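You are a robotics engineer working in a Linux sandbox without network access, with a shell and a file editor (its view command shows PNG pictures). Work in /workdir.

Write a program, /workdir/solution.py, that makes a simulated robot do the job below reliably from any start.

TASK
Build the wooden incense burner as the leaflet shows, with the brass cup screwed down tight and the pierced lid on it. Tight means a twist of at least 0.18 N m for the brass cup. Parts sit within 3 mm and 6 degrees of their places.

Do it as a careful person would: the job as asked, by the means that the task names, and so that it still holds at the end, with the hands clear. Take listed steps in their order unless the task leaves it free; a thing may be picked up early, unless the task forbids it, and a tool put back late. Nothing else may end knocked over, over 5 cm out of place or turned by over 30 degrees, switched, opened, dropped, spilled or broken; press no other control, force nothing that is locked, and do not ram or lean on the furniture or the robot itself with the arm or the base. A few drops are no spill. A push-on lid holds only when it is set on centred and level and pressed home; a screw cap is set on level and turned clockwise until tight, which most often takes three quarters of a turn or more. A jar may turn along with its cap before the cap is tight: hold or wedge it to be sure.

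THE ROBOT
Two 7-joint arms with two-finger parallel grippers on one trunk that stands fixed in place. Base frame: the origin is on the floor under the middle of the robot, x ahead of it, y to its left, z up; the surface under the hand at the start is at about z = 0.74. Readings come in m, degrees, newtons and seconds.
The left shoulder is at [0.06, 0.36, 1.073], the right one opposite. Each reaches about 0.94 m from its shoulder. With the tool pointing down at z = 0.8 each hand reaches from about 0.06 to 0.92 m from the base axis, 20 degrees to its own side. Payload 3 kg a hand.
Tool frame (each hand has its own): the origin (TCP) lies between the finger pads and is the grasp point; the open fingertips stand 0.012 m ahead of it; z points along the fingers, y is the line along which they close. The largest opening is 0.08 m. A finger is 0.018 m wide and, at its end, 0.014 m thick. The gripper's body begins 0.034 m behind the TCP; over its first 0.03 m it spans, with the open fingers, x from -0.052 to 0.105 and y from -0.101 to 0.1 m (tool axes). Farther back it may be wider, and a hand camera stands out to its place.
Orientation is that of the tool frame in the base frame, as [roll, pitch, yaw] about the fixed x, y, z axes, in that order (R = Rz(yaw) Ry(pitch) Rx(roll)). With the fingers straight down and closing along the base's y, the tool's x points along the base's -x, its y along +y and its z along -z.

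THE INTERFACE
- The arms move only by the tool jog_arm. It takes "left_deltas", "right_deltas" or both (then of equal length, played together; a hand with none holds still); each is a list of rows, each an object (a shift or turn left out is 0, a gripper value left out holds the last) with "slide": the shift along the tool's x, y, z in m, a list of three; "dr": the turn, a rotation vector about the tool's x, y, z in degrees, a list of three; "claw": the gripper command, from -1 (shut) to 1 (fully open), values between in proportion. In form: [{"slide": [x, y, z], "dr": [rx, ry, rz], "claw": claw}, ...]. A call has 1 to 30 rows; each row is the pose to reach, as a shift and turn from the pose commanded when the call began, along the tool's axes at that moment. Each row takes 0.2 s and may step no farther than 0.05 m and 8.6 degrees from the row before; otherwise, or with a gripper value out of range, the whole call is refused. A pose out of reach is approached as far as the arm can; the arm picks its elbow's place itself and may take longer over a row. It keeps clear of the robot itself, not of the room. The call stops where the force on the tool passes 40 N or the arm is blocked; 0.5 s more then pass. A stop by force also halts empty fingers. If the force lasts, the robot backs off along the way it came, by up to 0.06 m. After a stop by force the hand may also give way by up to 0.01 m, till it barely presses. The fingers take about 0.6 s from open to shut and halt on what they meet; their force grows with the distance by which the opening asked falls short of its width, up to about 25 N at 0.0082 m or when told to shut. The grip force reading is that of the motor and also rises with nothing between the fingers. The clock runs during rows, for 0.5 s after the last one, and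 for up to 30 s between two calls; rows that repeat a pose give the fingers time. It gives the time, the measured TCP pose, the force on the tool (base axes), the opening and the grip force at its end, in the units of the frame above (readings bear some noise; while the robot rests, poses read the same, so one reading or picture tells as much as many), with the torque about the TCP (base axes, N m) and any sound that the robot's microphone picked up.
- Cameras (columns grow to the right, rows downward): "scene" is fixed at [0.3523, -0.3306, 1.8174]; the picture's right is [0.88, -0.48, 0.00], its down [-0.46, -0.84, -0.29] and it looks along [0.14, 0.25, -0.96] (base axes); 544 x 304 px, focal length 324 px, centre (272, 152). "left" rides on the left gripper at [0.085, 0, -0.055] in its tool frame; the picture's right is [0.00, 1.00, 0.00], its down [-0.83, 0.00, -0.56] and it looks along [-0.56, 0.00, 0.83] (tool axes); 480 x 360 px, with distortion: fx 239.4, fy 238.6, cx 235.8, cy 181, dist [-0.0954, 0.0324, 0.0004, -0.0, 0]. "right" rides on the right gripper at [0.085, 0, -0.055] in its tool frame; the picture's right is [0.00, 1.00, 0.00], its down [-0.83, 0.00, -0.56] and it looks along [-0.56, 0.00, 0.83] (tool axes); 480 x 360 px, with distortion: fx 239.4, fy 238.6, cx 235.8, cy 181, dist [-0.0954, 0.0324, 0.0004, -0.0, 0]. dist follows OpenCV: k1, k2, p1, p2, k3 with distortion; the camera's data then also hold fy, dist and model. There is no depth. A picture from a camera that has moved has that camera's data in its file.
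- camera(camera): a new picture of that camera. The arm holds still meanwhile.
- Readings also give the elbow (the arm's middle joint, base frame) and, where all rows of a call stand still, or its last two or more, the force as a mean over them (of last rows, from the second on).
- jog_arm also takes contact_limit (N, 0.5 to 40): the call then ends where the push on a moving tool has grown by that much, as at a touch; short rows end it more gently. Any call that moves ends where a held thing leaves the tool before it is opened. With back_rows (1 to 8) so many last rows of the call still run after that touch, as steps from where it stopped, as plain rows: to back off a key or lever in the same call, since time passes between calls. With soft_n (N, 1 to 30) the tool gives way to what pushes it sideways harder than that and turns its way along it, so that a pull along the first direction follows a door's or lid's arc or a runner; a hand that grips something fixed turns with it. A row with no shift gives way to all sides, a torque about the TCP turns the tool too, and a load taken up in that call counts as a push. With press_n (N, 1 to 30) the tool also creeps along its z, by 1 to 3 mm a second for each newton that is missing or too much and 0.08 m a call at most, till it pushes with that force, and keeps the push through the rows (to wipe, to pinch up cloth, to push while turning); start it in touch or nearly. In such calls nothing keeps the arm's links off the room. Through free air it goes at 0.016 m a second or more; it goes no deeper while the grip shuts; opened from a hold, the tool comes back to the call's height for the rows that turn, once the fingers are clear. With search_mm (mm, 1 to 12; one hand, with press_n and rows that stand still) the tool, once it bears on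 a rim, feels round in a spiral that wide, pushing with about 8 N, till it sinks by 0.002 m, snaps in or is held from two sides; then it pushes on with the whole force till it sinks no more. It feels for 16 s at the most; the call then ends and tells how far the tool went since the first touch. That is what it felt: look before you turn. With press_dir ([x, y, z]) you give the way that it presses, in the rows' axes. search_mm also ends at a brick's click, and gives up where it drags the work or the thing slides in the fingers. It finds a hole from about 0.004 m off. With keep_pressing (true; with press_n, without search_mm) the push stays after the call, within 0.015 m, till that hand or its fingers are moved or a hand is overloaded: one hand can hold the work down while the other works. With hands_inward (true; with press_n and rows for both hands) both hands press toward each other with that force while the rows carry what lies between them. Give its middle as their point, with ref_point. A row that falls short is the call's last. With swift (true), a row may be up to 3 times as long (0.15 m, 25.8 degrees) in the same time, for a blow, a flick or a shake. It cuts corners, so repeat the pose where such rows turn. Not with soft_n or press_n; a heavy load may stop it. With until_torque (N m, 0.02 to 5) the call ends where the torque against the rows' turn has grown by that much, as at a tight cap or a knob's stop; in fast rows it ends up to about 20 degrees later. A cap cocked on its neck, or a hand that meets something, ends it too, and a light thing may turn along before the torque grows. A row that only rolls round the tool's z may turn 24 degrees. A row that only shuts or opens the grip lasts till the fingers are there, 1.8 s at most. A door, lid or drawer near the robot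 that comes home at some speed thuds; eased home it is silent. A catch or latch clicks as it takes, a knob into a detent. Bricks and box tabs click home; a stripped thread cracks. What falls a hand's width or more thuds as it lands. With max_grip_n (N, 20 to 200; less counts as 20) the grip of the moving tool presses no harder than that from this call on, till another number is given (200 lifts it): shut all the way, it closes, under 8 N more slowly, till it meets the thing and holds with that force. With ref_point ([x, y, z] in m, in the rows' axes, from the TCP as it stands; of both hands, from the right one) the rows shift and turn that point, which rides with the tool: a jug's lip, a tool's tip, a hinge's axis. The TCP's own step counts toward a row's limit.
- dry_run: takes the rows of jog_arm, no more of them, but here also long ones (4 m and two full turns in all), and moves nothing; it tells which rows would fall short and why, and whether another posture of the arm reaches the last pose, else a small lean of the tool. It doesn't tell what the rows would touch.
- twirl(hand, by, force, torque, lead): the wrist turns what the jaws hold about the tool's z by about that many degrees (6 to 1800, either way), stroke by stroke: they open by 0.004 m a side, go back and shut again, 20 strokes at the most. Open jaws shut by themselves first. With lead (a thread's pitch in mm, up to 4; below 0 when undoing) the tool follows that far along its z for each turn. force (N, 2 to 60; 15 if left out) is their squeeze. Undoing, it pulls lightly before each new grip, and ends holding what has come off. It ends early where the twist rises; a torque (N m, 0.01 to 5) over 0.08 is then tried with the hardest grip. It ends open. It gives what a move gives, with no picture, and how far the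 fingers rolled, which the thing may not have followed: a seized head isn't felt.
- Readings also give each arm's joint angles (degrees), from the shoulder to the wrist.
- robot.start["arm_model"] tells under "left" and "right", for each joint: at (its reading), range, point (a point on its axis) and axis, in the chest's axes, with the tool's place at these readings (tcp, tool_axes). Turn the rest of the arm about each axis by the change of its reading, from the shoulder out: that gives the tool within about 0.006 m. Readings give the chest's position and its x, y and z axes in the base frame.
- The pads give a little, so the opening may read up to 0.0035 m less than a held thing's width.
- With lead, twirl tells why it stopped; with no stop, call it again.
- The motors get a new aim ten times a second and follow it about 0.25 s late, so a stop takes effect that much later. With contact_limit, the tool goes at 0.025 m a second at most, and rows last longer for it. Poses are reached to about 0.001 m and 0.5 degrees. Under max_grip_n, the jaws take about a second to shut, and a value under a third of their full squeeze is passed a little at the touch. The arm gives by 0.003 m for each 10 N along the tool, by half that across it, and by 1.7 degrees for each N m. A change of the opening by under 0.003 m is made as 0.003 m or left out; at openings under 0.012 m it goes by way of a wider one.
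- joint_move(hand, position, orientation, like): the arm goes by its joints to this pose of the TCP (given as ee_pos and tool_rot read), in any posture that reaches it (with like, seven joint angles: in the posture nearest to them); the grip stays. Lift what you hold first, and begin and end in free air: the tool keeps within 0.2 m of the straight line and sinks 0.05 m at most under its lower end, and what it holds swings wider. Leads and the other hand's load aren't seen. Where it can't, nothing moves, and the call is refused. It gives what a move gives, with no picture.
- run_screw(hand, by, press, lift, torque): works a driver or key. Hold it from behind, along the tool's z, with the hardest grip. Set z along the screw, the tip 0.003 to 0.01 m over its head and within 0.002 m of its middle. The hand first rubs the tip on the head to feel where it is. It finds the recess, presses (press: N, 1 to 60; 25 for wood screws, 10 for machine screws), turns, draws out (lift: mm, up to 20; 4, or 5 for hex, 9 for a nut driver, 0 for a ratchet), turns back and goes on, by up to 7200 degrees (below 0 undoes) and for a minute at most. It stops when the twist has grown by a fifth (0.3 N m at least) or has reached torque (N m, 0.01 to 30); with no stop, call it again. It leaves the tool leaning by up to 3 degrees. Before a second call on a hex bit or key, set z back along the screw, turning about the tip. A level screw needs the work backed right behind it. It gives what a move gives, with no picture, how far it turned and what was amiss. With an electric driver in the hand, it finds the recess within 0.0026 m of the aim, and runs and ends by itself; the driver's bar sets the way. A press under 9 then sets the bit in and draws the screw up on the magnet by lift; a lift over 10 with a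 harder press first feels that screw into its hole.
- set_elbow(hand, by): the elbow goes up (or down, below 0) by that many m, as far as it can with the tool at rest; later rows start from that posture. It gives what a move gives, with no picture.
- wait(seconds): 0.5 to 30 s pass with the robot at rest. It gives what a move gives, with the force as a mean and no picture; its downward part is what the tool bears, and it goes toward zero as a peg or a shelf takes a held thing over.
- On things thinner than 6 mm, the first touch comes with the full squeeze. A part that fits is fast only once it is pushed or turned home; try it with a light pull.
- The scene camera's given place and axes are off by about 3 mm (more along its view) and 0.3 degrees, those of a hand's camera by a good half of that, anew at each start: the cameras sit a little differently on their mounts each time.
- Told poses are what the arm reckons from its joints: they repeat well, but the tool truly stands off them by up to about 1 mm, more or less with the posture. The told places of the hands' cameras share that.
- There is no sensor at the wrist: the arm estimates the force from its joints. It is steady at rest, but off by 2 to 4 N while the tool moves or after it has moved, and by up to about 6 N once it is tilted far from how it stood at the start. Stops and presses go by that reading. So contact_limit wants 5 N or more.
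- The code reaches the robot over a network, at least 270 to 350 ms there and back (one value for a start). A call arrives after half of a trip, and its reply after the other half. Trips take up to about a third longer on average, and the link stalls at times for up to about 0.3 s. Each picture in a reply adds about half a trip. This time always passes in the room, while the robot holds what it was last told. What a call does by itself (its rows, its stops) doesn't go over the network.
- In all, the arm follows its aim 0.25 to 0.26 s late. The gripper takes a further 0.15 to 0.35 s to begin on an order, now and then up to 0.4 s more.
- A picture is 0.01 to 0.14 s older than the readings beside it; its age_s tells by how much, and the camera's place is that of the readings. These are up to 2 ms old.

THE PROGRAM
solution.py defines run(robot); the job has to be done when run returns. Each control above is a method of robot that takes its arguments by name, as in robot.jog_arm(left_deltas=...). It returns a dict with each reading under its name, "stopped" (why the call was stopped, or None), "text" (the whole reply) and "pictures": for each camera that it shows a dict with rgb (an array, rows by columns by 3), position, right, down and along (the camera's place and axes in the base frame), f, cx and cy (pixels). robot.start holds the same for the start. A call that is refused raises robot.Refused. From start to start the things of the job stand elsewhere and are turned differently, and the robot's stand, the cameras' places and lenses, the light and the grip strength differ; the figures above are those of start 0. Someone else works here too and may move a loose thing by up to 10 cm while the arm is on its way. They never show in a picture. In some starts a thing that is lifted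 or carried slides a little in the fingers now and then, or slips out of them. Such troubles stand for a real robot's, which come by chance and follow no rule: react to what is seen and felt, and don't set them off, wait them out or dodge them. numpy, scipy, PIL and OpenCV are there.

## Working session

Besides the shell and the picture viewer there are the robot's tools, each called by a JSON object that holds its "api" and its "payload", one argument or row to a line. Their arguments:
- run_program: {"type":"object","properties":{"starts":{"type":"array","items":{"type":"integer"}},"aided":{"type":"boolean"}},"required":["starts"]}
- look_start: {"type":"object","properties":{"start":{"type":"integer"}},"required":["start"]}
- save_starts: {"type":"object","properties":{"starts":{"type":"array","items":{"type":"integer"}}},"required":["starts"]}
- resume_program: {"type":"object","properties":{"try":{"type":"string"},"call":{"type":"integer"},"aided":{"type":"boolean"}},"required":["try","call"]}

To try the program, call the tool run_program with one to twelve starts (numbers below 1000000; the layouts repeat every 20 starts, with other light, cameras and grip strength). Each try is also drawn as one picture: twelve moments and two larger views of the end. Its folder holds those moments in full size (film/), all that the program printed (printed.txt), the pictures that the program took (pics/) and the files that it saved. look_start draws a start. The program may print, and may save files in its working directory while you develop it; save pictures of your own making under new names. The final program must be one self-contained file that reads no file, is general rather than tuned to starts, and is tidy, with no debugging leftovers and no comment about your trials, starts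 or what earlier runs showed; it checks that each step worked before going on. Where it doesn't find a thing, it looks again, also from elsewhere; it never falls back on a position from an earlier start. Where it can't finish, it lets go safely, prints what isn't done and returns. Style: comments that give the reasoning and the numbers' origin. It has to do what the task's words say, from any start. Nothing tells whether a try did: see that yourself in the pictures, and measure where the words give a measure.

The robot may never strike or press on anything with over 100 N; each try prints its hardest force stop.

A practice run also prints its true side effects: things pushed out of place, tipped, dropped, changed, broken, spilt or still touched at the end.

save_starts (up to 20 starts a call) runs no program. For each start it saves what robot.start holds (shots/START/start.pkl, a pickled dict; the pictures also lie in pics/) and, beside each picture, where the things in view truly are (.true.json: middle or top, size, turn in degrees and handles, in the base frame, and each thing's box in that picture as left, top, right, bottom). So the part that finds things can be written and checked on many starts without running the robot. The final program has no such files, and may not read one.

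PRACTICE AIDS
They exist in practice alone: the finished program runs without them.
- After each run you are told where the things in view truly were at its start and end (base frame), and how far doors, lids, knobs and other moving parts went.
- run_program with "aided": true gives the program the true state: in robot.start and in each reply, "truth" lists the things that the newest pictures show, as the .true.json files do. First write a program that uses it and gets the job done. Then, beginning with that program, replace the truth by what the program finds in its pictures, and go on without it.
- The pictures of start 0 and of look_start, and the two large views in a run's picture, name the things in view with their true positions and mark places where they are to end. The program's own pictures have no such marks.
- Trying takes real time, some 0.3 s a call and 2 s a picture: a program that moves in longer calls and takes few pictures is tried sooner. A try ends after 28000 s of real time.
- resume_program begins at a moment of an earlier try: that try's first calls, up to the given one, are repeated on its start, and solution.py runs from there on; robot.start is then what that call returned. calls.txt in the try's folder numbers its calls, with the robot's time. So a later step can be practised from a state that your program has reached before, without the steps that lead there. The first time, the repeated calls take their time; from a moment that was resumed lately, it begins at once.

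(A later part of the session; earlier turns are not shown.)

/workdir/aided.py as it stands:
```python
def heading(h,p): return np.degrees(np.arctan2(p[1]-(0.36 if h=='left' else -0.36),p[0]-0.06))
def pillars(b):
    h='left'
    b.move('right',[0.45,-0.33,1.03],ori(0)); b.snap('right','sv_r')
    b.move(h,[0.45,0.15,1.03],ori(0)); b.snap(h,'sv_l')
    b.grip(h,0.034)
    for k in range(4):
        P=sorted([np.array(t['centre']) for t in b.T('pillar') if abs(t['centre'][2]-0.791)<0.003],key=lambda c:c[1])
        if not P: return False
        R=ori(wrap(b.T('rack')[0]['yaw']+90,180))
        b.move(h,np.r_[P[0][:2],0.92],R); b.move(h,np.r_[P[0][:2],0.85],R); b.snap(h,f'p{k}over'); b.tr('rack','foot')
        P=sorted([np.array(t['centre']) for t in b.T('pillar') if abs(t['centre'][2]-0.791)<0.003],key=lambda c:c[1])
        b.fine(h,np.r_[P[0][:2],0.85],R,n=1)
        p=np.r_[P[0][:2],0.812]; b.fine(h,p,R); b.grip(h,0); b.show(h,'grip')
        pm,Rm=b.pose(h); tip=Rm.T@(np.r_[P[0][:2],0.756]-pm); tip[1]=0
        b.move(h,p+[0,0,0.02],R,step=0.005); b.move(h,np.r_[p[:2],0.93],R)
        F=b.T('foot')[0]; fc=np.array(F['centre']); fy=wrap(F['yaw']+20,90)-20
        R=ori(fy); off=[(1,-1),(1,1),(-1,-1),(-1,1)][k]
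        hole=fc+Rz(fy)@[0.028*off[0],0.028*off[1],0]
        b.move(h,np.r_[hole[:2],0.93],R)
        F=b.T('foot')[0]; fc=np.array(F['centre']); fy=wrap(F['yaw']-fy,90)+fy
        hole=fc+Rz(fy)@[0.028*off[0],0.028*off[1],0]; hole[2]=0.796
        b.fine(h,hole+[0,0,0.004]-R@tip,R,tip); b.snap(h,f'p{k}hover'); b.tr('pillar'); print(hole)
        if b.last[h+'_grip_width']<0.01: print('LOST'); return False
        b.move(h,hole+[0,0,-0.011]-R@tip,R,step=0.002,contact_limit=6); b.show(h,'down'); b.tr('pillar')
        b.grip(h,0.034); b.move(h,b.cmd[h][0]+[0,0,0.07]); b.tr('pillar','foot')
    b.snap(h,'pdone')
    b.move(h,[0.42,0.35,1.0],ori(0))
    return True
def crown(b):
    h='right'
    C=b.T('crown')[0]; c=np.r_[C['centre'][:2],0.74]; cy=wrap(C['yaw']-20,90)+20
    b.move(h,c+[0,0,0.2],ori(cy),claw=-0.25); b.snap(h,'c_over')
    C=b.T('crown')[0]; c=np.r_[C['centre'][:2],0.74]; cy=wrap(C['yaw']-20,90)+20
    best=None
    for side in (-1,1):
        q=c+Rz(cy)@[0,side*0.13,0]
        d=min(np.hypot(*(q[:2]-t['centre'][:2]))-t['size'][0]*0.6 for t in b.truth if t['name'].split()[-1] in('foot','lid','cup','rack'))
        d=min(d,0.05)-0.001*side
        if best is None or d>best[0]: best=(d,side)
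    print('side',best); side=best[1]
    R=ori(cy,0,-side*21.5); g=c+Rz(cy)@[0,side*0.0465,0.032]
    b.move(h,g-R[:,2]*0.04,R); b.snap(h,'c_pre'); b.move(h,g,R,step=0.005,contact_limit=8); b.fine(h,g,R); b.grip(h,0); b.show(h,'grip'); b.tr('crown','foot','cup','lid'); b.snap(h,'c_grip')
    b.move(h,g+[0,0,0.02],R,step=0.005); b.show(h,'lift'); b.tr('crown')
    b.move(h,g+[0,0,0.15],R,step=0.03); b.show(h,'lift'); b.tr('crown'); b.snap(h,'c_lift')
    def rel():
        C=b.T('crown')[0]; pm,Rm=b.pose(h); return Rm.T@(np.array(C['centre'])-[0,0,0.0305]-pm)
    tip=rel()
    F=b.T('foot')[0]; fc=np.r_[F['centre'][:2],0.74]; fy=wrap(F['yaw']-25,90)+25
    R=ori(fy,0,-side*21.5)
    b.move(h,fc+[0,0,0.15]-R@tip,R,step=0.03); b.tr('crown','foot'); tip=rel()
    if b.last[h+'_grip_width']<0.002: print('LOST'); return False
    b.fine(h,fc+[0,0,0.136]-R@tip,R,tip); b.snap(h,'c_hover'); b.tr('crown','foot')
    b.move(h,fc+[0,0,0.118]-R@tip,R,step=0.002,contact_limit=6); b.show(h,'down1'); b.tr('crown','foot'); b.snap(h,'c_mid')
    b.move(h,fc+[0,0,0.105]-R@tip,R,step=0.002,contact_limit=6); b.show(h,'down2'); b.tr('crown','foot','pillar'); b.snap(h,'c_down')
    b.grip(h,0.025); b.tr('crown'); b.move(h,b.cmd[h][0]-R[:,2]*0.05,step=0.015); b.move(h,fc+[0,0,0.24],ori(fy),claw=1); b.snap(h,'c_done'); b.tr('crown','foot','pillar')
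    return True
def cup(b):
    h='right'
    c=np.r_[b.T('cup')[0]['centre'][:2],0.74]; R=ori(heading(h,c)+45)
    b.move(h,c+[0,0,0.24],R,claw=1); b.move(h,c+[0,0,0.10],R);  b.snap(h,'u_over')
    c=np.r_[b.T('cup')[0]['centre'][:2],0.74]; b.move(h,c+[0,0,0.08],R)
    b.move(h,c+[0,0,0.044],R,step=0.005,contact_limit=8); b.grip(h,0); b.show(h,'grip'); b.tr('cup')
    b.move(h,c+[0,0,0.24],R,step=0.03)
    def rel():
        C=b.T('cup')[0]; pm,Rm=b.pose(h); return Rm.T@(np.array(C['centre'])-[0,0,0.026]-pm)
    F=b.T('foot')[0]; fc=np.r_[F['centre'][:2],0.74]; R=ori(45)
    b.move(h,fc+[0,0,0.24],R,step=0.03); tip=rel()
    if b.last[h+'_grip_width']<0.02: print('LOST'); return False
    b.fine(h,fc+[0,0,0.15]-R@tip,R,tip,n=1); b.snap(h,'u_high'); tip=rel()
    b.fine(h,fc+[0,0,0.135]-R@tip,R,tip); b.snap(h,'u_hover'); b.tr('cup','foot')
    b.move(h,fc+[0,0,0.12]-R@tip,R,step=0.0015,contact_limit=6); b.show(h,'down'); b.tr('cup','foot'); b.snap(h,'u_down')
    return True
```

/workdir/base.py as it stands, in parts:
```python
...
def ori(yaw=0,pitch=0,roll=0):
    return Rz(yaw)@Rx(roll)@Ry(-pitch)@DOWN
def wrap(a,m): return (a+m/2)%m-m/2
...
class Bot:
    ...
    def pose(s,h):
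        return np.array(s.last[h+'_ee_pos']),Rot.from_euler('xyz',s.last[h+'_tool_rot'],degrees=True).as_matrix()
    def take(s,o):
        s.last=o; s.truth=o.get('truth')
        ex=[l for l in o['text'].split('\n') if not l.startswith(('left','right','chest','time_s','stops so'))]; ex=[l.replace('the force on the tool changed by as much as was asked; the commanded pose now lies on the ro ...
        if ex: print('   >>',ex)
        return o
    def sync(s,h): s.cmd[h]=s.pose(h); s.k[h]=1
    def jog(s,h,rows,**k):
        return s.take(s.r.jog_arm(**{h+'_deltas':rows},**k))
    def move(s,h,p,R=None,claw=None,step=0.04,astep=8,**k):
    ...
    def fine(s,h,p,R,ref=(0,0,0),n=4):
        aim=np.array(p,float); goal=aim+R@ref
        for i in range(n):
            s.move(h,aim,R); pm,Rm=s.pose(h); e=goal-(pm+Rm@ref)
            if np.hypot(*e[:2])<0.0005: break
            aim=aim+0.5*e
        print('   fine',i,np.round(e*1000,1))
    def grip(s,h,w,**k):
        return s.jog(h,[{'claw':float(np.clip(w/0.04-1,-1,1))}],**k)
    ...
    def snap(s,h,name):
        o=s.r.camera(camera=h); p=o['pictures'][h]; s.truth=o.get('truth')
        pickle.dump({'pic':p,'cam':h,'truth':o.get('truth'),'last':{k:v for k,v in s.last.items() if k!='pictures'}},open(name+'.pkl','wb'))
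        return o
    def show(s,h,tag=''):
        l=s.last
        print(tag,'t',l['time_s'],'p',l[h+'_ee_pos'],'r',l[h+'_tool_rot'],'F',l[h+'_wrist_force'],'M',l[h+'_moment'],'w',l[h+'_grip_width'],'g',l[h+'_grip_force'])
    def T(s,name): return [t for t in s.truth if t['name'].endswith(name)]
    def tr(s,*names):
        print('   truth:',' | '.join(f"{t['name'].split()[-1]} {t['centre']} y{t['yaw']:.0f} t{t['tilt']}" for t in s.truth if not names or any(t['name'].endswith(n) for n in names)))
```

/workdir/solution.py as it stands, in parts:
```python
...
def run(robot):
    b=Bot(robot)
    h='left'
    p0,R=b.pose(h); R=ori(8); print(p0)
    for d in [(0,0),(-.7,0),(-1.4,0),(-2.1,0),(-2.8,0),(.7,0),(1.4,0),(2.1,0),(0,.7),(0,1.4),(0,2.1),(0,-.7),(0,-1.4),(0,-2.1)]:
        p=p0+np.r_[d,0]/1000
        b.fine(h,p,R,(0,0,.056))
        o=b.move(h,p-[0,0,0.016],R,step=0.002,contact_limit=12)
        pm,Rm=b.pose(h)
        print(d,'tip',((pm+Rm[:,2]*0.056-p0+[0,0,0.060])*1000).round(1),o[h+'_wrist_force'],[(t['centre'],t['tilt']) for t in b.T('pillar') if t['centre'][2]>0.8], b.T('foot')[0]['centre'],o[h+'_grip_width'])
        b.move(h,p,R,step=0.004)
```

View /workdir/v/a.png

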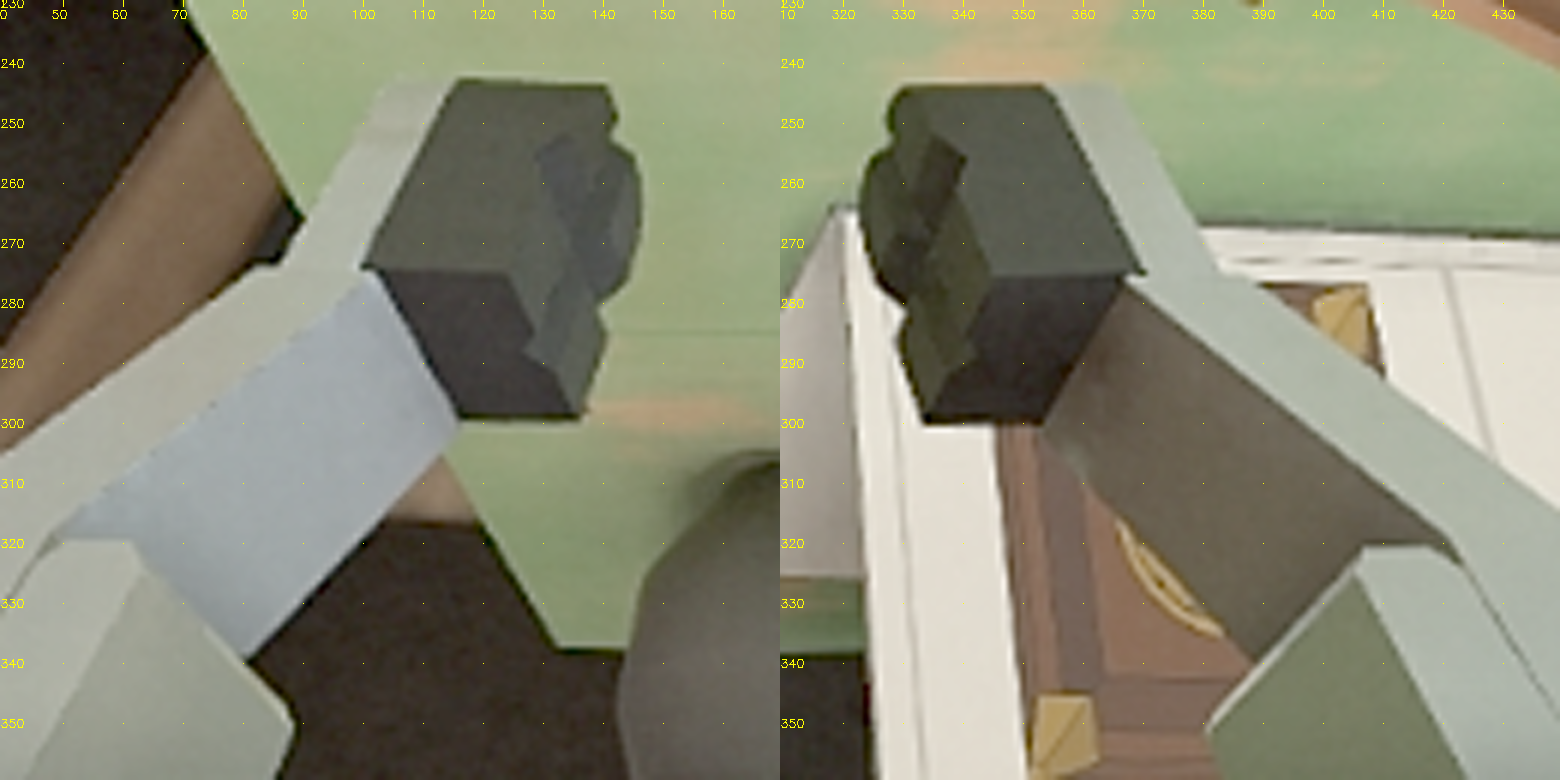

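```bash
cd /workdir; python3 - <<'E'
s=open('aided.py').read()
s=s.replace("""        b.move(h,hole+[0,0,-0.011]-R@tip,R,step=0.002,contact_limit=6); b.show(h,'down'); b.tr('pillar')
""","""        b.move(h,hole+[0,0,-0.012]-R@tip,R,step=0.002,contact_limit=13); b.show(h,'down'); b.tr('pillar')
        b.snap(h,f'p{k}down')
        if max(t['centre'][2] for t in b.T('pillar'))>0.8225: print('NOT SEATED'); return False
""")
s=s.replace("""        b.fine(h,hole+[0,0,0.004]-R@tip,R,tip); b.snap""","""        pm,Rm=b.pose(h); t=max(b.T('pillar'),key=lambda t:t['centre'][2]); print('INHAND pillar',(Rm.T@(t['centre']-pm)*1000).round(1),t['tilt'],b.last[h+'_grip_width'])
        b.fine(h,hole+[0,0,0.004]-R@tip,R,tip); b.snap""")
s=s.replace("contact_limit=6","contact_limit=12")
s=s.replace("    b.fine(h,fc+[0,0,0.136]","    print('INHAND crown',(tip*1000).round(1),b.T('crown')[0]['tilt'])\n    b.fine(h,fc+[0,0,0.136]")
s=s.replace("    b.fine(h,fc+[0,0,0.15]-R@tip,R,tip,n=1)","    print('INHAND cup',(tip*1000).round(1),b.T('cup')[0]['tilt'])\n    b.fine(h,fc+[0,0,0.15]-R@tip,R,tip,n=1)")
s=s.replace("    b.grip(h,0.034)\n    for k","""    for hh,yaws in (('left',(-150,-60,30)),('right',(-40,50,140))):
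        fc=np.r_[b.T('foot')[0]['centre'][:2],0.74]
        for y in yaws:
            b.move(hh,fc+[0,0,0.16],ori(y)); b.snap(hh,f'cal_{hh}{y}')
        b.move(hh,[0.45,0.3 if hh=='left' else -0.33,1.03],ori(0,-15)); b.snap(hh,'sv2_'+hh[0])
    b.grip(h,0.034)
    for k""")
s+='''
def screw(b):
    h='right'
    fc=np.r_[b.T('foot')[0]['centre'][:2],0.74]; hd=heading(h,fc); z=b.pose(h)[0][2]
    turn=45-(hd-70)
    for i in range(10):
        n=int(np.ceil(turn/15))
        o=b.jog(h,[{}]*2+[{'dr':[0,0,turn*(j+1)/n]} for j in range(n)],press_n=8,until_torque=0.3); b.sync(h); b.show(h,'stroke'); b.tr('cup','foot')
        p,R=b.pose(h); y=np.degrees(np.arctan2(-R[1,0],-R[0,0])); y=wrap(y-hd-45,360)+hd+45
        if o['stopped']:
            M=[]
            for j in range(8): M.append(b.jog(h,[{'dr':[0,0,1.5]}],press_n=8)[h+'_moment'][2])
            print('twist',np.mean(M).round(2),M); b.tr('cup','foot'); y-=12; b.sync(h)
        b.grip(h,0.063)
        if o['stopped'] and np.mean(M)>0.35: break
        b.move(h,np.r_[fc[:2],0.907],ori((y+hd+160)/2),astep=8)
        b.move(h,np.r_[fc[:2],0.907],ori(hd+160),astep=8); b.grip(h,0); turn=230
    b.move(h,fc+[0,0,0.24],ori(y)); b.move(h,fc+[0,0,0.24],ori(hd),claw=0); b.snap(h,'u_done')
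    return True
def lid(b):
    h='right'
    c=np.r_[b.lid[:2],0.74]; R=ori(heading(h,c))
    b.move(h,c+[0,0,0.24],R,claw=0); b.move(h,c+[0,0,0.10],R);  b.snap(h,'l_over')
    c=np.r_[b.T('lid')[0]['centre'][:2],0.74]; b.move(h,c+[0,0,0.08],R)
    b.move(h,c+[0,0,0.045],R,step=0.005,contact_limit=10); b.grip(h,0); b.show(h,'grip'); b.tr('lid')
    b.move(h,c+[0,0,0.25],R,step=0.03)
    def rel():
        C=b.T('lid')[0]; pm,Rm=b.pose(h); return Rm.T@(np.array(C['centre'])-[0,0,0.0265]-pm)
    fc=np.r_[b.foot[:2],0.74]; R=ori(35)
    b.move(h,fc+[0,0,0.25],R,step=0.03); b.snap(h,'l_high')
    if b.last[h+'_grip_width']<0.005: print('LOST'); return False
    tip=rel(); print('INHAND lid',(tip*1000).round(1),b.T('lid')[0]['tilt'])
    fc=np.r_[b.T('cup')[0]['centre'][:2],0.74]
    b.fine(h,fc+[0,0,0.18]-R@tip,R,tip); b.snap(h,'l_hover')
    b.move(h,fc+[0,0,0.163]-R@tip,R,step=0.0015,contact_limit=14); b.show(h,'down'); b.tr('lid','cup')
    b.grip(h,0.04); b.move(h,fc+[0,0,0.27],R); b.snap(h,'l_done'); b.tr('lid','cup')
    return True
def run(robot):
    b=Bot(robot)
    o=b.snap('right','s0'); b.lid=[t for t in robot.start['truth'] if t['name']=='pierced lid'][0]['centre']
    ok=pillars(b) and crown(b) and cup(b) and screw(b)
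    if ok:
        b.foot=b.T('cup')[0]['centre']; ok=lid(b)
    if not ok:
        b.take(robot.wait(seconds=3))
        for h in ('left','right'): b.move(h,b.pose(h)[0]+[0,0,0.1]); b.snap(h,'end_'+h)
    print('RESULT',ok); print(' '*1500)
'''
open('aided.py','w').write(s)
s=open('base.py').read()
s=s.replace("        print('   fine',i,np.round(e*1000,1))\n","")
s=s.replace("s.last=o; s.truth=o.get('truth')","s.last=o; s.upd(o)").replace("p=o['pictures'][h]; s.truth=o.get('truth')","p=o['pictures'][h]; s.upd(o)")
s=s.replace("    def sync(","""    def upd(s,o):
        t=o.get('truth'); names={x['name'] for x in t}
        s.truth=t+[x for x in s.truth if x['name'] not in names]
        if len(s.T('pillar'))==4: s.pil=s.T('pillar')
    def sync(""")
open('base.py','w').write(s)
s=open('aided.py').read()
s=s.replace("""for k in range(4):
        P=sorted([np.array(t['centre']) for t in b.T('pillar') if""","""for k in range(4):
        if k: b.move(h,np.r_[b.T('rack')[0]['centre'][:2],0.93],ori(0)); b.snap(h,f'p{k}rack')
        P=sorted([np.array(t['centre']) for t in b.T('pillar') if""")
open('aided.py','w').write(s)
E
cat base.py aided.py > solution.py; python3 -c "import solution"
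```

```text
(no output)
```

{"api": "run_program", "payload": {
  "starts": [0,1,3,8,10,16],
  "aided": true
}}

```text
start 0: the program ran to its end; ended at 367 s after 214 calls; force stops 0; side effects: none; picture: runs/012_start0/film.png
truly, at the start (base frame, m): burner foot middle [0.532, -0.096, 0.806], turned 93.0 degrees; brass pillar middle [0.559, 0.22, 0.791], turned -124.0 degrees; brass pillar middle [0.533, 0.182, 0.791], turned -124.0 degrees; brass pillar middle [0.508, 0.144, 0.791], turned -124.0 degrees; brass pillar middle [0.482, 0.106, 0.791], turned -124.0 degrees; burner crown middle [0.663, -0.283, 0.77], turned -142.0 degrees; pierced lid middle [0.436, -0.282, 0.766], turned -97.0 degrees; brass cup middle [0.577, -0.483, 0.766], turned 106.0 degrees; pillar rack middle [0.52, 0.163, 0.753], turned -124.0 degrees; leaflet middle [0.872, 0.051, 0.873], turned -85.0 degrees
truly, at the end (base frame, m): burner foot middle [0.494, -0.027, 0.806], turned 53.0 degrees; brass pillar middle [0.488, 0.012, 0.821], turned -126.0 degrees; brass pillar middle [0.456, -0.033, 0.821], turned -121.0 degrees; brass pillar middle [0.533, -0.022, 0.821], turned -127.0 degrees; brass pillar middle [0.5, -0.067, 0.821], turned -126.0 degrees; burner crown middle [0.494, -0.027, 0.876], turned 144.0 degrees; pierced lid middle [0.494, -0.027, 0.932], turned -73.0 degrees; brass cup middle [0.494, -0.027, 0.887], turned 53.0 degrees; pillar rack middle [0.52, 0.163, 0.753], turned -124.0 degrees; leaflet middle [0.872, 0.051, 0.873], turned -85.0 degrees
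 cup [0.494, -0.028, 0.887] y91 t0
   >> ['stopped in row 5 (right hand): the torque grew by the amount asked; the commanded pose is now the measured one']
stroke t 327.1 p [0.494, -0.029, 0.9069] r [-179.9, -0.4, -16.6] F [-1.3, -0.4, 2.3] M [-0.01, -0.37, -0.24] w 0.0515 g 22.8
   truth: foot [0.494, -0.029, 0.806] y62 t0 | cup [0.494, -0.029, 0.887] y63 t0
twist 0.37 [0.2, 0.34, 0.48, 0.27, 0.33, 0.47, 0.35, 0.54]
   truth: foot [0.494, -0.027, 0.806] y54 t0 | cup [0.494, -0.027, 0.887] y53 t0
grip t 351.9 p [0.4353, -0.2822, 0.7843] r [179.9, -0.1, -168.4] F [-1.1, -0.8, 1.4] M [0.08, -0.23, -0.12] w 0.0138 g 25.1
   truth: lid [0.436, -0.281, 0.767] y-97 t0
INHAND lid [-1.2  0.5 45. ] 0
down t 363.0 p [0.4939, -0.0285, 0.9501] r [-179.9, 0.1, -145.1] F [-1.8, -0.5, 5.1] M [-0.04, -0.21, 0.08] w 0.0138 g 25.7
   truth: lid [0.494, -0.027, 0.932] y-73 t0 | cup [0.494, -0.027, 0.887] y53 t0
   truth: lid [0.494, -0.027, 0.932] y-73 t0 | cup [0.494, -0.027, 0.887] y53 t0
RESULT True

start 1: the program ran to its end; ended at 347 s after 195 calls; force stops 0; side effects: none; picture: runs/012_start1/film.png
truly, at the start (base frame, m): burner foot middle [0.652, 0.058, 0.806], turned 19.0 degrees; brass pillar middle [0.536, 0.351, 0.791], turned -80.0 degrees; brass pillar middle [0.544, 0.306, 0.791], turned -80.0 degrees; brass pillar middle [0.552, 0.261, 0.791], turned -80.0 degrees; brass pillar middle [0.56, 0.215, 0.791], turned -80.0 degrees; burner crown middle [0.593, -0.21, 0.77], turned -70.0 degrees; pierced lid middle [0.636, -0.336, 0.766], turned -69.0 degrees; brass cup middle [0.637, -0.423, 0.766], turned -58.0 degrees; pillar rack middle [0.548, 0.283, 0.753], turned -80.0 degrees
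truly, at the end (base frame, m): burner foot middle [0.654, 0.06, 0.806], turned 20.0 degrees; brass pillar middle [0.618, 0.077, 0.821], turned -74.0 degrees; brass pillar middle [0.638, 0.025, 0.821], turned -75.0 degrees; brass pillar middle [0.67, 0.096, 0.821], turned -61.0 degrees; brass pillar middle [0.69, 0.044, 0.821], turned -71.0 degrees; burner crown middle [0.654, 0.06, 0.876], turned -68.0 degrees; pierced lid middle [0.654, 0.06, 0.932], turned -37.0 degrees; brass cup middle [0.654, 0.06, 0.887], turned -79.0 degrees; leaflet middle [0.859, 0.093, 0.873], turned -94.0 degrees; pillar rack middle [0.548, 0.283, 0.753], turned -80.0 degrees
0.806] y20 t0 | cup [0.653, 0.058, 0.887] y-68 t0
   >> ['stopped in row 4 (right hand): the torque grew by the amount asked; the commanded pose is now the measured one']
stroke t 305.0 p [0.6529, 0.0581, 0.9075] r [180.0, -0.1, 10.5] F [1.4, -0.7, 0.7] M [-0.25, 0.05, -0.04] w 0.0515 g 24.6
   truth: foot [0.653, 0.058, 0.806] y25 t0 | cup [0.653, 0.058, 0.887] y-69 t0
twist 0.36 [-0.05, 0.29, 0.41, 0.44, 0.46, 0.53, 0.47, 0.37]
   truth: foot [0.654, 0.06, 0.806] y20 t0 | cup [0.654, 0.06, 0.887] y-79 t0
grip t 331.1 p [0.6352, -0.336, 0.7851] r [180.0, -0.2, -177.7] F [1.2, -0.1, -0.3] M [-0.05, -0.03, -0.16] w 0.014 g 25.6
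   truth: lid [0.636, -0.336, 0.767] y-69 t0
INHAND lid [-0.6  0.2 45.3] 1
down t 343.1 p [0.6537, 0.0595, 0.951] r [-179.9, 0.1, -144.9] F [-0.3, -1.3, 6.0] M [-0.13, 0.07, -0.02] w 0.014 g 24.8
   truth: lid [0.655, 0.06, 0.932] y-37 t0 | cup [0.654, 0.06, 0.887] y-79 t0
   truth: lid [0.654, 0.06, 0.932] y-37 t0 | cup [0.654, 0.06, 0.887] y-79 t0
RESULT True

start 3: the program ran to its end; ended at 371 s after 221 calls; force stops 0; side effects: none; picture: runs/012_start3/film.png
truly, at the start (base frame, m): burner foot middle [0.53, -0.019, 0.806], turned 80.0 degrees; brass pillar middle [0.677, 0.256, 0.791], turned -97.0 degrees; brass pillar middle [0.671, 0.21, 0.791], turned -97.0 degrees; brass pillar middle [0.665, 0.165, 0.791], turned -97.0 degrees; brass pillar middle [0.659, 0.119, 0.791], turned -97.0 degrees; burner crown middle [0.596, -0.209, 0.77], turned 45.0 degrees; pierced lid middle [0.74, -0.434, 0.766], turned -55.0 degrees; brass cup middle [0.599, -0.346, 0.766], turned -167.0 degrees; pillar rack middle [0.668, 0.188, 0.753], turned -97.0 degrees
truly, at the end (base frame, m): burner foot middle [0.532, -0.019, 0.806], turned 89.0 degrees; brass pillar middle [0.504, 0.009, 0.821], turned -101.0 degrees; brass pillar middle [0.503, -0.046, 0.821], turned -101.0 degrees; brass pillar middle [0.56, 0.009, 0.821], turned -110.0 degrees; brass pillar middle [0.559, -0.047, 0.821], turned -102.0 degrees; burner crown middle [0.532, -0.019, 0.876], turned -1.0 degrees; pierced lid middle [0.532, -0.019, 0.932], turned -13.0 degrees; brass cup middle [0.532, -0.019, 0.887], turned 170.0 degrees; pillar rack middle [0.668, 0.188, 0.753], turned -97.0 degrees; leaflet middle [0.914, -0.02, 0.873], turned -87.0 degrees
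 t0 | cup [0.53, -0.018, 0.887] y179 t0
   >> ['stopped in row 4 (right hand): the torque grew by the amount asked; the commanded pose is now the measured one']
stroke t 327.9 p [0.5292, -0.0202, 0.9044] r [-180.0, -0.1, 11.7] F [0.8, -0.4, 0.3] M [0.09, 0.0, -0.24] w 0.0515 g 35.4
   truth: foot [0.531, -0.02, 0.806] y99 t0 | cup [0.531, -0.02, 0.887] y-180 t0
twist 0.36 [0.11, 0.44, 0.32, 0.41, 0.33, 0.33, 0.39, 0.58]
   truth: foot [0.532, -0.019, 0.806] y89 t0 | cup [0.532, -0.019, 0.887] y170 t0
grip t 354.3 p [0.7386, -0.4349, 0.7845] r [179.8, 0.2, 173.4] F [0.9, -0.5, -0.3] M [0.22, 0.16, -0.19] w 0.0137 g 36.9
   truth: lid [0.74, -0.435, 0.767] y-55 t0
INHAND lid [-0.8 -0.  44.7] 0
down t 366.8 p [0.5313, -0.0193, 0.9502] r [-179.9, 0.1, -144.9] F [-0.5, -1.8, 3.8] M [0.4, 0.04, -0.16] w 0.0137 g 36.7
   truth: lid [0.532, -0.019, 0.932] y-13 t0 | cup [0.532, -0.019, 0.887] y170 t0
   truth: lid [0.532, -0.019, 0.932] y-13 t0 | cup [0.532, -0.019, 0.887] y170 t0
RESULT True

start 8: the program ran to its end; ended at 335 s after 194 calls; force stops 0; side effects: none; picture: runs/012_start8/film.png
truly, at the start (base frame, m): burner foot middle [0.675, -0.105, 0.806], turned 79.0 degrees; brass pillar middle [0.649, 0.149, 0.791], turned -125.0 degrees; brass pillar middle [0.623, 0.112, 0.791], turned -125.0 degrees; brass pillar middle [0.596, 0.074, 0.791], turned -125.0 degrees; brass pillar middle [0.57, 0.036, 0.791], turned -125.0 degrees; burner crown middle [0.434, -0.174, 0.77], turned 124.0 degrees; pierced lid middle [0.557, -0.491, 0.766], turned -58.0 degrees; brass cup middle [0.706, -0.266, 0.766], turned -131.0 degrees; pillar rack middle [0.609, 0.093, 0.753], turned -125.0 degrees
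truly, at the end (base frame, m): burner foot middle [0.676, -0.104, 0.806], turned 77.0 degrees; brass pillar middle [0.655, -0.071, 0.821], turned -102.0 degrees; brass pillar middle [0.643, -0.125, 0.821], turned -102.0 degrees; brass pillar middle [0.71, -0.083, 0.821], turned -102.0 degrees; brass pillar middle [0.698, -0.137, 0.821], turned -101.0 degrees; burner crown middle [0.677, -0.104, 0.876], turned 78.0 degrees; pierced lid middle [0.677, -0.104, 0.932], turned -8.0 degrees; brass cup middle [0.676, -0.104, 0.887], turned -170.0 degrees; leaflet middle [0.874, -0.064, 0.873], turned -85.0 degrees; pillar rack middle [0.609, 0.093, 0.753], turned -125.0 degrees
 cup [0.676, -0.104, 0.888] y58 t0
   >> ['stopped in row 18 (right hand): the torque grew by the amount asked; the commanded pose is now the measured one']
stroke t 294.5 p [0.6757, -0.1056, 0.9059] r [180.0, 0.0, 144.7] F [-2.3, -3.4, 1.0] M [0.07, -0.03, -0.02] w 0.0513 g 43.1
   truth: foot [0.676, -0.105, 0.806] y86 t0 | cup [0.676, -0.105, 0.887] y-159 t0
twist 0.54 [0.41, 0.5, 0.68, 0.48, 0.69, 0.56, 0.64, 0.33]
   truth: foot [0.676, -0.104, 0.806] y77 t0 | cup [0.676, -0.104, 0.887] y-170 t0
grip t 319.0 p [0.5584, -0.4907, 0.7845] r [179.9, 0.3, 165.3] F [-0.1, -1.6, -1.1] M [0.12, 0.03, 0.02] w 0.0136 g 42.8
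   truth: lid [0.557, -0.49, 0.767] y-58 t0
INHAND lid [ 1.1  1.  44.6] 0
down t 331.2 p [0.6777, -0.1042, 0.9505] r [179.9, 0.1, -144.8] F [-2.0, -0.9, 7.1] M [0.05, -0.01, 0.05] w 0.0136 g 43.5
   truth: lid [0.677, -0.104, 0.932] y-8 t0 | cup [0.676, -0.104, 0.887] y-170 t0
   truth: lid [0.677, -0.104, 0.932] y-8 t0 | cup [0.676, -0.104, 0.887] y-170 t0
RESULT True

start 10: the program ran to its end; ended at 339 s after 192 calls; force stops 0; side effects: none; picture: runs/012_start10/film.png
truly, at the start (base frame, m): burner foot middle [0.519, -0.16, 0.806], turned -48.0 degrees; brass pillar middle [0.594, 0.19, 0.791], turned -82.0 degrees; brass pillar middle [0.6, 0.144, 0.791], turned -82.0 degrees; brass pillar middle [0.606, 0.099, 0.791], turned -82.0 degrees; brass pillar middle [0.613, 0.053, 0.791], turned -82.0 degrees; burner crown middle [0.452, 0.139, 0.77], turned 57.0 degrees; pierced lid middle [0.778, -0.317, 0.766], turned 156.0 degrees; brass cup middle [0.4, -0.318, 0.766], turned -20.0 degrees; pillar rack middle [0.603, 0.121, 0.753], turned -82.0 degrees; leaflet middle [0.836, -0.022, 0.873], turned -84.0 degrees
truly, at the end (base frame, m): burner foot middle [0.522, -0.159, 0.806], turned -48.0 degrees; brass pillar middle [0.524, -0.12, 0.821], turned -139.0 degrees; brass pillar middle [0.482, -0.157, 0.821], turned -138.0 degrees; brass pillar middle [0.561, -0.161, 0.821], turned -139.0 degrees; brass pillar middle [0.52, -0.199, 0.821], turned -138.0 degrees; burner crown middle [0.521, -0.159, 0.876], turned 42.0 degrees; pierced lid middle [0.522, -0.159, 0.932], turned -172.0 degrees; brass cup middle [0.522, -0.159, 0.887], turned -57.0 degrees; leaflet middle [0.836, -0.022, 0.873], turned -84.0 degrees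; pillar rack middle [0.603, 0.121, 0.753], turned -82.0 degrees
[0.521, -0.161, 0.888] y172 t0
   >> ['stopped in row 18 (right hand): the torque grew by the amount asked; the commanded pose is now the measured one']
stroke t 299.0 p [0.5202, -0.16, 0.9041] r [-179.9, 0.3, 144.8] F [-0.1, -0.4, -1.2] M [0.04, -0.01, -0.07] w 0.0515 g 27.1
   truth: foot [0.521, -0.161, 0.806] y-42 t0 | cup [0.521, -0.161, 0.887] y-47 t0
twist 0.57 [0.42, 0.64, 0.68, 0.58, 0.46, 0.59, 0.55, 0.6]
   truth: foot [0.522, -0.159, 0.806] y-48 t0 | cup [0.522, -0.159, 0.887] y-57 t0
grip t 324.0 p [0.7785, -0.3175, 0.7857] r [180.0, 0.2, -176.7] F [-1.6, 0.5, -0.3] M [-0.12, -0.06, 0.07] w 0.0142 g 27.2
   truth: lid [0.778, -0.319, 0.767] y156 t0
INHAND lid [ 0.7 -0.8 45.5] 0
down t 334.8 p [0.5222, -0.1577, 0.9516] r [-180.0, 0.2, -145.2] F [-4.1, -1.0, 7.9] M [0.05, 0.0, 0.09] w 0.0142 g 26.5
   truth: lid [0.522, -0.159, 0.932] y-172 t0 | cup [0.522, -0.159, 0.887] y-57 t0
   truth: lid [0.522, -0.159, 0.932] y-172 t0 | cup [0.522, -0.159, 0.887] y-57 t0
RESULT True

start 16: the program ran to its end; ended at 390 s after 241 calls; force stops 3, the hardest at 48 N; side effects: burner cup is still touched; picture: runs/012_start16/film.png
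truly, at the start (base frame, m): burner foot middle [0.505, 0.09, 0.806], turned -174.0 degrees; brass pillar middle [0.576, 0.354, 0.791], turned -72.0 degrees; brass pillar middle [0.591, 0.311, 0.791], turned -72.0 degrees; brass pillar middle [0.605, 0.267, 0.791], turned -72.0 degrees; brass pillar middle [0.619, 0.223, 0.791], turned -72.0 degrees; burner crown middle [0.39, -0.187, 0.77], turned 70.0 degrees; pierced lid middle [0.543, -0.247, 0.766], turned -97.0 degrees; brass cup middle [0.675, -0.245, 0.766], turned -13.0 degrees; pillar rack middle [0.598, 0.289, 0.753], turned -72.0 degrees; leaflet middle [0.84, 0.084, 0.873], turned -88.0 degrees
truly, at the end (base frame, m): burner foot middle [0.498, 0.085, 0.934], turned -8.0 degrees; brass pillar middle [0.523, 0.055, 0.949], turned 78.0 degrees; brass pillar middle [0.53, 0.11, 0.946], turned 89.0 degrees; brass pillar middle [0.467, 0.062, 0.952], turned 100.0 degrees; brass pillar middle [0.474, 0.117, 0.949], turned 78.0 degrees; burner crown middle [0.502, 0.088, 1.004], turned -96.0 degrees; brass cup middle [0.503, 0.089, 1.015], turned 143.0 degrees; pillar rack middle [0.598, 0.289, 0.753], turned -72.0 degrees; leaflet middle [0.84, 0.084, 0.873], turned -88.0 degrees
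ol passed its limit at 40 N (the readings are from after the stop); the commanded pose is now the measured one']
   >> ['stopped in row 3 (right hand): the force on the tool passed its limit at 48 N (the readings are from after the stop); the commanded pose is now the measured one']
   >> ['stopped in row 3 (right hand): touch']
grip t 374.4 p [0.5546, -0.2457, 0.9331] r [-179.6, 1.7, -166.7] F [1.5, 0.0, -8.9] M [-0.2, 0.27, -0.07] w 0.0521 g 25.3
   truth: lid [0.543, -0.247, 0.766] y-97 t0
INHAND lid [ 160.6 -299.7  250.2] 0
   >> ['stopped in row 5 (left hand): the force on the tool passed its limit at 46 N (the readings are from after the stop); the commanded pose is now the measured one']
down t 385.9 p [0.4938, 0.2464, 1.0791] r [178.8, 0.3, -143.8] F [5.1, -3.1, -7.2] M [0.45, 0.44, -0.09] w 0.0521 g 25.5
   truth: lid [0.543, -0.247, 0.766] y-97 t0 | cup [0.494, 0.246, 1.084] y143 t5
   truth: lid [0.543, -0.247, 0.766] y-97 t0 | cup [0.503, 0.089, 1.015] y143 t5
RESULT True
```

```bash
cd /workdir; for D in $(ls -d runs/*/ | tail -6); do echo $D; grep -E "INHAND|LOST|NOT SE|RESULT|heard|twist|>>|Error" $D/printed.txt | grep -v "touch'\]" | cut -c1-200; done
```

```text
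runs/012_start0/
INHAND pillar [-0.  -0.3 21.6] 0 0.0161
INHAND pillar [-0.9 -0.1 21.5] 1 0.0159
INHAND pillar [-0.3 -0.5 20.8] 0 0.0159
INHAND pillar [-0.3  0.4 19.9] 1 0.0159
INHAND crown [ 2.  31.4 57. ] 1
INHAND cup [ 1.8  1.  43.5] 0
   >> ['stopped in row 5 (right hand): the torque grew by the amount asked; the commanded pose is now the measured one']
twist -0.11 [-0.13, -0.09, 0.0, -0.07, -0.16, -0.02, -0.16, -0.24]
   >> ['stopped in row 17 (right hand): the torque grew by the amount asked; the commanded pose is now the measured one']
twist 0.3 [0.32, 0.4, 0.17, 0.3, 0.32, 0.33, 0.31, 0.28]
   >> ['stopped in row 5 (right hand): the torque grew by the amount asked; the commanded pose is now the measured one']
twist 0.37 [0.2, 0.34, 0.48, 0.27, 0.33, 0.47, 0.35, 0.54]
INHAND lid [-1.2  0.5 45. ] 0
RESULT True
runs/012_start1/
INHAND pillar [-0.5 -0.9 19.8] 0 0.0158
INHAND pillar [-0.2 -0.8 20.8] 0 0.0158
INHAND pillar [ 0.1 -0.5 21.4] 1 0.0158
INHAND pillar [-0.6 -0.3 19.9] 1 0.0158
INHAND crown [ -0.4 -30.   46.5] 0
INHAND cup [-0.9  0.2 43.8] 0
   >> ['stopped in row 4 (right hand): the torque grew by the amount asked; the commanded pose is now the measured one']
twist 0.36 [-0.05, 0.29, 0.41, 0.44, 0.46, 0.53, 0.47, 0.37]
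INHAND lid [-0.6  0.2 45.3] 1
RESULT True
runs/012_start10/
INHAND pillar [-0.2 -0.2 21.2] 0 0.0158
INHAND pillar [-0.7 -0.7 20.5] 1 0.016
INHAND pillar [-0.4 -0.4 20.6] 1 0.0158
INHAND pillar [ 0.2  0.6 19.9] 1 0.0158
INHAND crown [ -0.2 -31.5  46.4] 0
INHAND cup [-0.4 -0.8 43.6] 0
   >> ['stopped in row 18 (right hand): the torque grew by the amount asked; the commanded pose is now the measured one']
twist 0.57 [0.42, 0.64, 0.68, 0.58, 0.46, 0.59, 0.55, 0.6]
INHAND lid [ 0.7 -0.8 45.5] 0
RESULT True
runs/012_start16/
INHAND pillar [ 0.  -0.4 20.9] 1 0.0158
INHAND pillar [ 0.6  0.2 20.6] 0 0.0158
INHAND pillar [ 0.5 -1.1 21.3] 1 0.0158
INHAND pillar [-1.  -0.1 21.2] 0 0.0158
INHAND crown [-0.7 30.7 45.7] 0
INHAND cup [ 0.2 -0.7 43.5] 0
   >> ['stopped in row 6 (right hand): the torque grew by the amount asked; the commanded pose is now the measured one']
twist 0.06 [0.06, 0.04, 0.06, 0.06, 0.07, 0.08, 0.06, 0.03]
   >> ['stopped in row 18 (right hand): the torque grew by the amount asked; the commanded pose is now the measured one']
twist 0.1 [0.13, 0.09, 0.07, 0.09, 0.09, 0.1, 0.09, 0.13]
   >> ['stopped in row 6 (right hand): the torque grew by the amount asked; the commanded pose is now the measured one']
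twist 0.12 [0.21, 0.21, 0.14, 0.1, 0.08, 0.07, 0.06, 0.05]
   >> ['stopped in row 12 (right hand): the torque grew by the amount asked; the commanded pose is now the measured one']
twist 0.06 [0.09, 0.11, 0.13, 0.1, 0.05, -0.02, 0.01, 0.0]
   >> ['stopped in row 4 (right hand): the torque grew by the amount asked; the commanded pose is now the measured one']
twist 0.22 [0.03, 0.08, 0.11, 0.07, 0.17, 0.21, 0.4, 0.69]
   >> ['stopped in row 3 (right hand): the force on the tool passed its limit at 40 N (the readings are from after the stop); the commanded pose is now the measured one']
   >> ['stopped in row 3 (right hand): the force on the tool passed its limit at 48 N (the readings are from after the stop); the commanded pose is now the measured one']
INHAND lid [ 160.6 -299.7  250.2] 0
   >> ['stopped in row 5 (left hand): the force on the tool passed its limit at 46 N (the readings are from after the stop); the commanded pose is now the measured one']
RESULT True
runs/012_start3/
INHAND pillar [-0.2  0.3 20.5] 0 0.0158
INHAND pillar [-0.   0.2 20.9] 1 0.0158
INHAND pillar [ 0.3  0.8 20.9] 1 0.0158
INHAND pillar [ 0.6  0.2 20.7] 1 0.0158
INHAND crown [ 0.2 30.6 46.7] 0
INHAND cup [-0.8  0.1 43.9] 0
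   >> ['stopped in row 17 (right hand): the torque grew by the amount asked; the commanded pose is now the measured one']
twist -0.13 [-0.15, -0.26, -0.15, -0.04, -0.09, -0.15, -0.1, -0.1]
   >> ['stopped in row 5 (right hand): the torque grew by the amount asked; the commanded pose is now the measured one']
twist 0.33 [0.15, 0.12, 0.36, 0.44, 0.44, 0.45, 0.1, 0.55]
   >> ['stopped in row 4 (right hand): the torque grew by the amount asked; the commanded pose is now the measured one']
twist 0.36 [0.11, 0.44, 0.32, 0.41, 0.33, 0.33, 0.39, 0.58]
INHAND lid [-0.8 -0.  44.7] 0
RESULT True
runs/012_start8/
INHAND pillar [-0.3  0.1 20.9] 1 0.0157
INHAND pillar [-1.4 -0.5 20.1] 1 0.0157
INHAND pillar [-0.2  0.  19.8] 1 0.0157
INHAND pillar [ 0.2  0.3 21.5] 0 0.0157
INHAND crown [ 0.6 31.4 46.1] 0
INHAND cup [-0.1  0.1 43.7] 0
   >> ['stopped in row 18 (right hand): the torque grew by the amount asked; the commanded pose is now the measured one']
twist 0.54 [0.41, 0.5, 0.68, 0.48, 0.69, 0.56, 0.64, 0.33]
INHAND lid [ 1.1  1.  44.6] 0
RESULT True
```

```bash
cd /workdir; echo START16; grep -A60 "INHAND cup" runs/012_start16/printed.txt | grep -v ">>" | sed -E 's/   truth://; s/ t [0-9.]+ p/ p/' | cut -c1-150 | head -44; echo START0; grep -E "foot|INHAND crown|^lift|^grip" runs/012_start0/printed.txt | sed -E 's/pillar \[[0-9., -]*\] y-?[0-9]+ t[0-9]( \| )?//g' | cut -c1-150 | sed -n '1,2p;12,22p'; python3 -c "
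import pickle,glob,os
for f in sorted(glob.glob('runs/012_start0/*.pkl'),key=lambda f:pickle.load(open(f,'rb'))['last']['time_s'])[:13]:
    d=pickle.load(open(f,'rb')); print(os.path.basename(f),d['last']['time_s'],[(t['centre'][:2],t['yaw']) for t in d['truth'] if t['name']=='burner foot'],end='; ')
"
```

```text
START16
INHAND cup [ 0.2 -0.7 43.5] 0
 foot [0.505, 0.09, 0.806] y-174 t0 | cup [0.505, 0.09, 0.9] y-24 t0
down p [0.505, 0.0899, 0.9089] r [180.0, 0.1, -134.9] F [1.3, -2.0, -0.2] M [0.19, 0.31, 0.13] w 0.0524 g 26.3
 foot [0.505, 0.09, 0.806] y-174 t0 | cup [0.505, 0.09, 0.891] y-24 t0
stroke p [0.505, 0.0902, 0.9087] r [180.0, 0.2, 155.3] F [-0.7, -2.2, 5.9] M [-0.15, 0.31, 0.15] w 0.0524 g 25.7
 foot [0.505, 0.09, 0.806] y-174 t0 | cup [0.505, 0.09, 0.891] y-94 t0
stroke p [0.5046, 0.0906, 0.9053] r [-179.9, -0.2, -16.1] F [1.2, -0.8, 1.6] M [-0.08, 0.24, 0.01] w 0.0521 g 26.1
 foot [0.505, 0.09, 0.806] y-174 t0 | cup [0.505, 0.09, 0.891] y-135 t0
twist 0.06 [0.06, 0.04, 0.06, 0.06, 0.07, 0.08, 0.06, 0.03]
 foot [0.505, 0.09, 0.806] y-174 t0 | cup [0.505, 0.09, 0.891] y-147 t0
stroke p [0.5056, 0.0902, 0.9039] r [-179.9, 0.0, 155.1] F [0.7, -1.9, 8.5] M [-0.14, 0.36, 0.07] w 0.0519 g 25.9
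 foot [0.505, 0.09, 0.806] y-174 t0 | cup [0.505, 0.09, 0.89] y-17 t0
stroke p [0.5055, 0.0903, 0.9063] r [-179.9, 0.2, 162.6] F [-0.1, -0.7, 0.0] M [0.06, 0.06, 0.11] w 0.0524 g 26.1
 foot [0.505, 0.09, 0.806] y-174 t0 | cup [0.505, 0.09, 0.889] y120 t0
twist 0.1 [0.13, 0.09, 0.07, 0.09, 0.09, 0.1, 0.09, 0.13]
 foot [0.505, 0.09, 0.806] y-174 t0 | cup [0.505, 0.09, 0.889] y108 t0
stroke p [0.5057, 0.0902, 0.9042] r [-179.9, 0.1, 155.4] F [2.1, -0.9, 7.3] M [-0.13, 0.32, -0.03] w 0.0519 g 25.8
 foot [0.505, 0.09, 0.806] y-174 t0 | cup [0.505, 0.09, 0.889] y-122 t0
stroke p [0.5047, 0.0906, 0.9042] r [180.0, -0.1, -19.7] F [0.5, 0.3, 0.1] M [-0.05, 0.12, 0.18] w 0.0515 g 26.0
 foot [0.506, 0.09, 0.806] y-174 t0 | cup [0.506, 0.09, 0.889] y-166 t0
twist 0.12 [0.21, 0.21, 0.14, 0.1, 0.08, 0.07, 0.06, 0.05]
 foot [0.506, 0.09, 0.806] y-174 t0 | cup [0.506, 0.09, 0.889] y-178 t0
stroke p [0.5062, 0.0903, 0.9043] r [179.9, 0.1, 155.1] F [3.9, 0.9, 8.3] M [-0.41, 0.29, -0.06] w 0.0524 g 25.7
 foot [0.506, 0.09, 0.806] y-174 t0 | cup [0.506, 0.09, 0.888] y-49 t0
stroke p [0.506, 0.0903, 0.9061] r [-180.0, 0.1, 155.3] F [3.3, -0.5, 4.6] M [-0.39, 0.44, 0.19] w 0.0521 g 25.8
 foot [0.506, 0.09, 0.806] y-174 t0 | cup [0.506, 0.09, 0.887] y81 t0
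stroke p [0.505, 0.0902, 0.9053] r [180.0, -0.1, -85.5] F [1.8, -3.6, 1.3] M [0.2, 0.35, 0.1] w 0.0521 g 25.9
 foot [0.505, 0.09, 0.806] y174 t0 | cup [0.505, 0.09, 0.887] y-24 t0
twist 0.06 [0.09, 0.11, 0.13, 0.1, 0.05, -0.02, 0.01, 0.0]
 foot [0.505, 0.09, 0.806] y174 t0 | cup [0.505, 0.09, 0.887] y-36 t0
stroke p [0.5053, 0.0911, 0.9038] r [179.9, -0.2, 18.4] F [2.4, 2.1, 0.0] M [-0.18, 0.58, 0.01] w 0.0519 g 25.9
 foot [0.506, 0.091, 0.806] y165 t0 | cup [0.506, 0.091, 0.887] y-35 t0
twist 0.22 [0.03, 0.08, 0.11, 0.07, 0.17, 0.21, 0.4, 0.69]
 foot [0.506, 0.091, 0.806] y164 t0 | cup [0.506, 0.091, 0.887] y-46 t0
grip p [0.5546, -0.2457, 0.9331] r [-179.6, 1.7, -166.7] F [1.5, 0.0, -8.9] M [-0.2, 0.27, -0.07] w 0.0521 g 25.3
 lid [0.543, -0.247, 0.766] y-97 t0
INHAND lid [ 160.6 -299.7  250.2] 0
down p [0.4938, 0.2464, 1.0791] r [178.8, 0.3, -143.8] F [5.1, -3.1, -7.2] M [0.45, 0.44, -0.09] w 0.0521 g 25.5
 lid [0.543, -0.247, 0.766] y-97 t0 | cup [0.494, 0.246, 1.084] y143 t5
 lid [0.543, -0.247, 0.766] y-97 t0 | cup [0.503, 0.089, 1.015] y143 t5
RESULT True
                                                                                                                                                      
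START0
   truth: foot [0.493, -0.03, 0.806] y93 t0 | rack [0.52, 0.163, 0.753] y-124 t0
grip t 48.5 p [0.4818, 0.1061, 0.8125] r [-179.9, 0.0, 146.0] F [0.3, -1.2, -0.3] M [0.04, 0.01, 0.0] w 0.0161 g 25.2
   truth: foot [0.493, -0.03, 0.806] y93 t0 | 
grip t 144.8 p [0.6917, -0.3195, 0.772] r [158.5, -0.1, -141.9] F [0.7, 1.7, 2.5] M [-0.18, -0.15, 0.04] w 0.0057 g 25.0
   truth: foot [0.493, -0.03, 0.806] y93 t0 | crown [0.662, -0.283, 0.771] y-142 t0 | cup [0.577, -0.483, 0.766] y106 t0 | lid [0.436, -0.282, 0.766] 
lift t 147.0 p [0.6921, -0.3195, 0.792] r [158.6, -0.1, -141.9] F [-0.2, -0.7, -1.3] M [0.07, -0.17, -0.31] w 0.0055 g 25.2
lift t 148.8 p [0.6912, -0.3201, 0.9213] r [158.5, -0.1, -141.8] F [-0.3, -0.5, 0.3] M [-0.01, -0.25, -0.18] w 0.0055 g 25.2
   truth: foot [0.493, -0.03, 0.806] y93 t0 | crown [0.491, -0.029, 0.919] y-177 t1
INHAND crown [ 2.  31.4 57. ] 1
   truth: foot [0.493, -0.03, 0.806] y93 t0 | crown [0.493, -0.03, 0.906] y-177 t1
   truth: foot [0.493, -0.03, 0.806] y93 t0 | crown [0.494, -0.03, 0.888] y-177 t1
   truth: foot [0.493, -0.03, 0.806] y93 t0 | crown [0.493, -0.03, 0.877] y-177 t0
   truth: foot [0.493, -0.03, 0.806] y93 t0 | crown [0.493, -0.03, 0.877] y-177 t0
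s0.pkl 0.0 [([0.532, -0.096], 93.0)]; sv_r.pkl 1.3 [([0.532, -0.096], 93.0)]; sv_l.pkl 3.1 [([0.532, -0.096], 93.0)]; cal_left-150.pkl 8.2 [([0.493, -0.03], 93.0)]; cal_left-60.pkl 11.9 [([0.493, -0.03], 93.0)]; cal_left30.pkl 15.6 [([0.493, -0.03], 93.0)]; sv2_l.pkl 19.8 [([0.493, -0.03], 93.0)]; cal_right-40.pkl 23.5 [([0.493, -0.03], 93.0)]; cal_right50.pkl 27.9 [([0.493, -0.03], 93.0)]; cal_right140.pkl 31.6 [([0.493, -0.03], 93.0)]; sv2_r.pkl 36.4 [([0.493, -0.03], 93.0)]; p0over.pkl 43.7 [([0.493, -0.03], 93.0)]; p0hover.pkl 56.2 [([0.493, -0.03], 93.0)]; 
```

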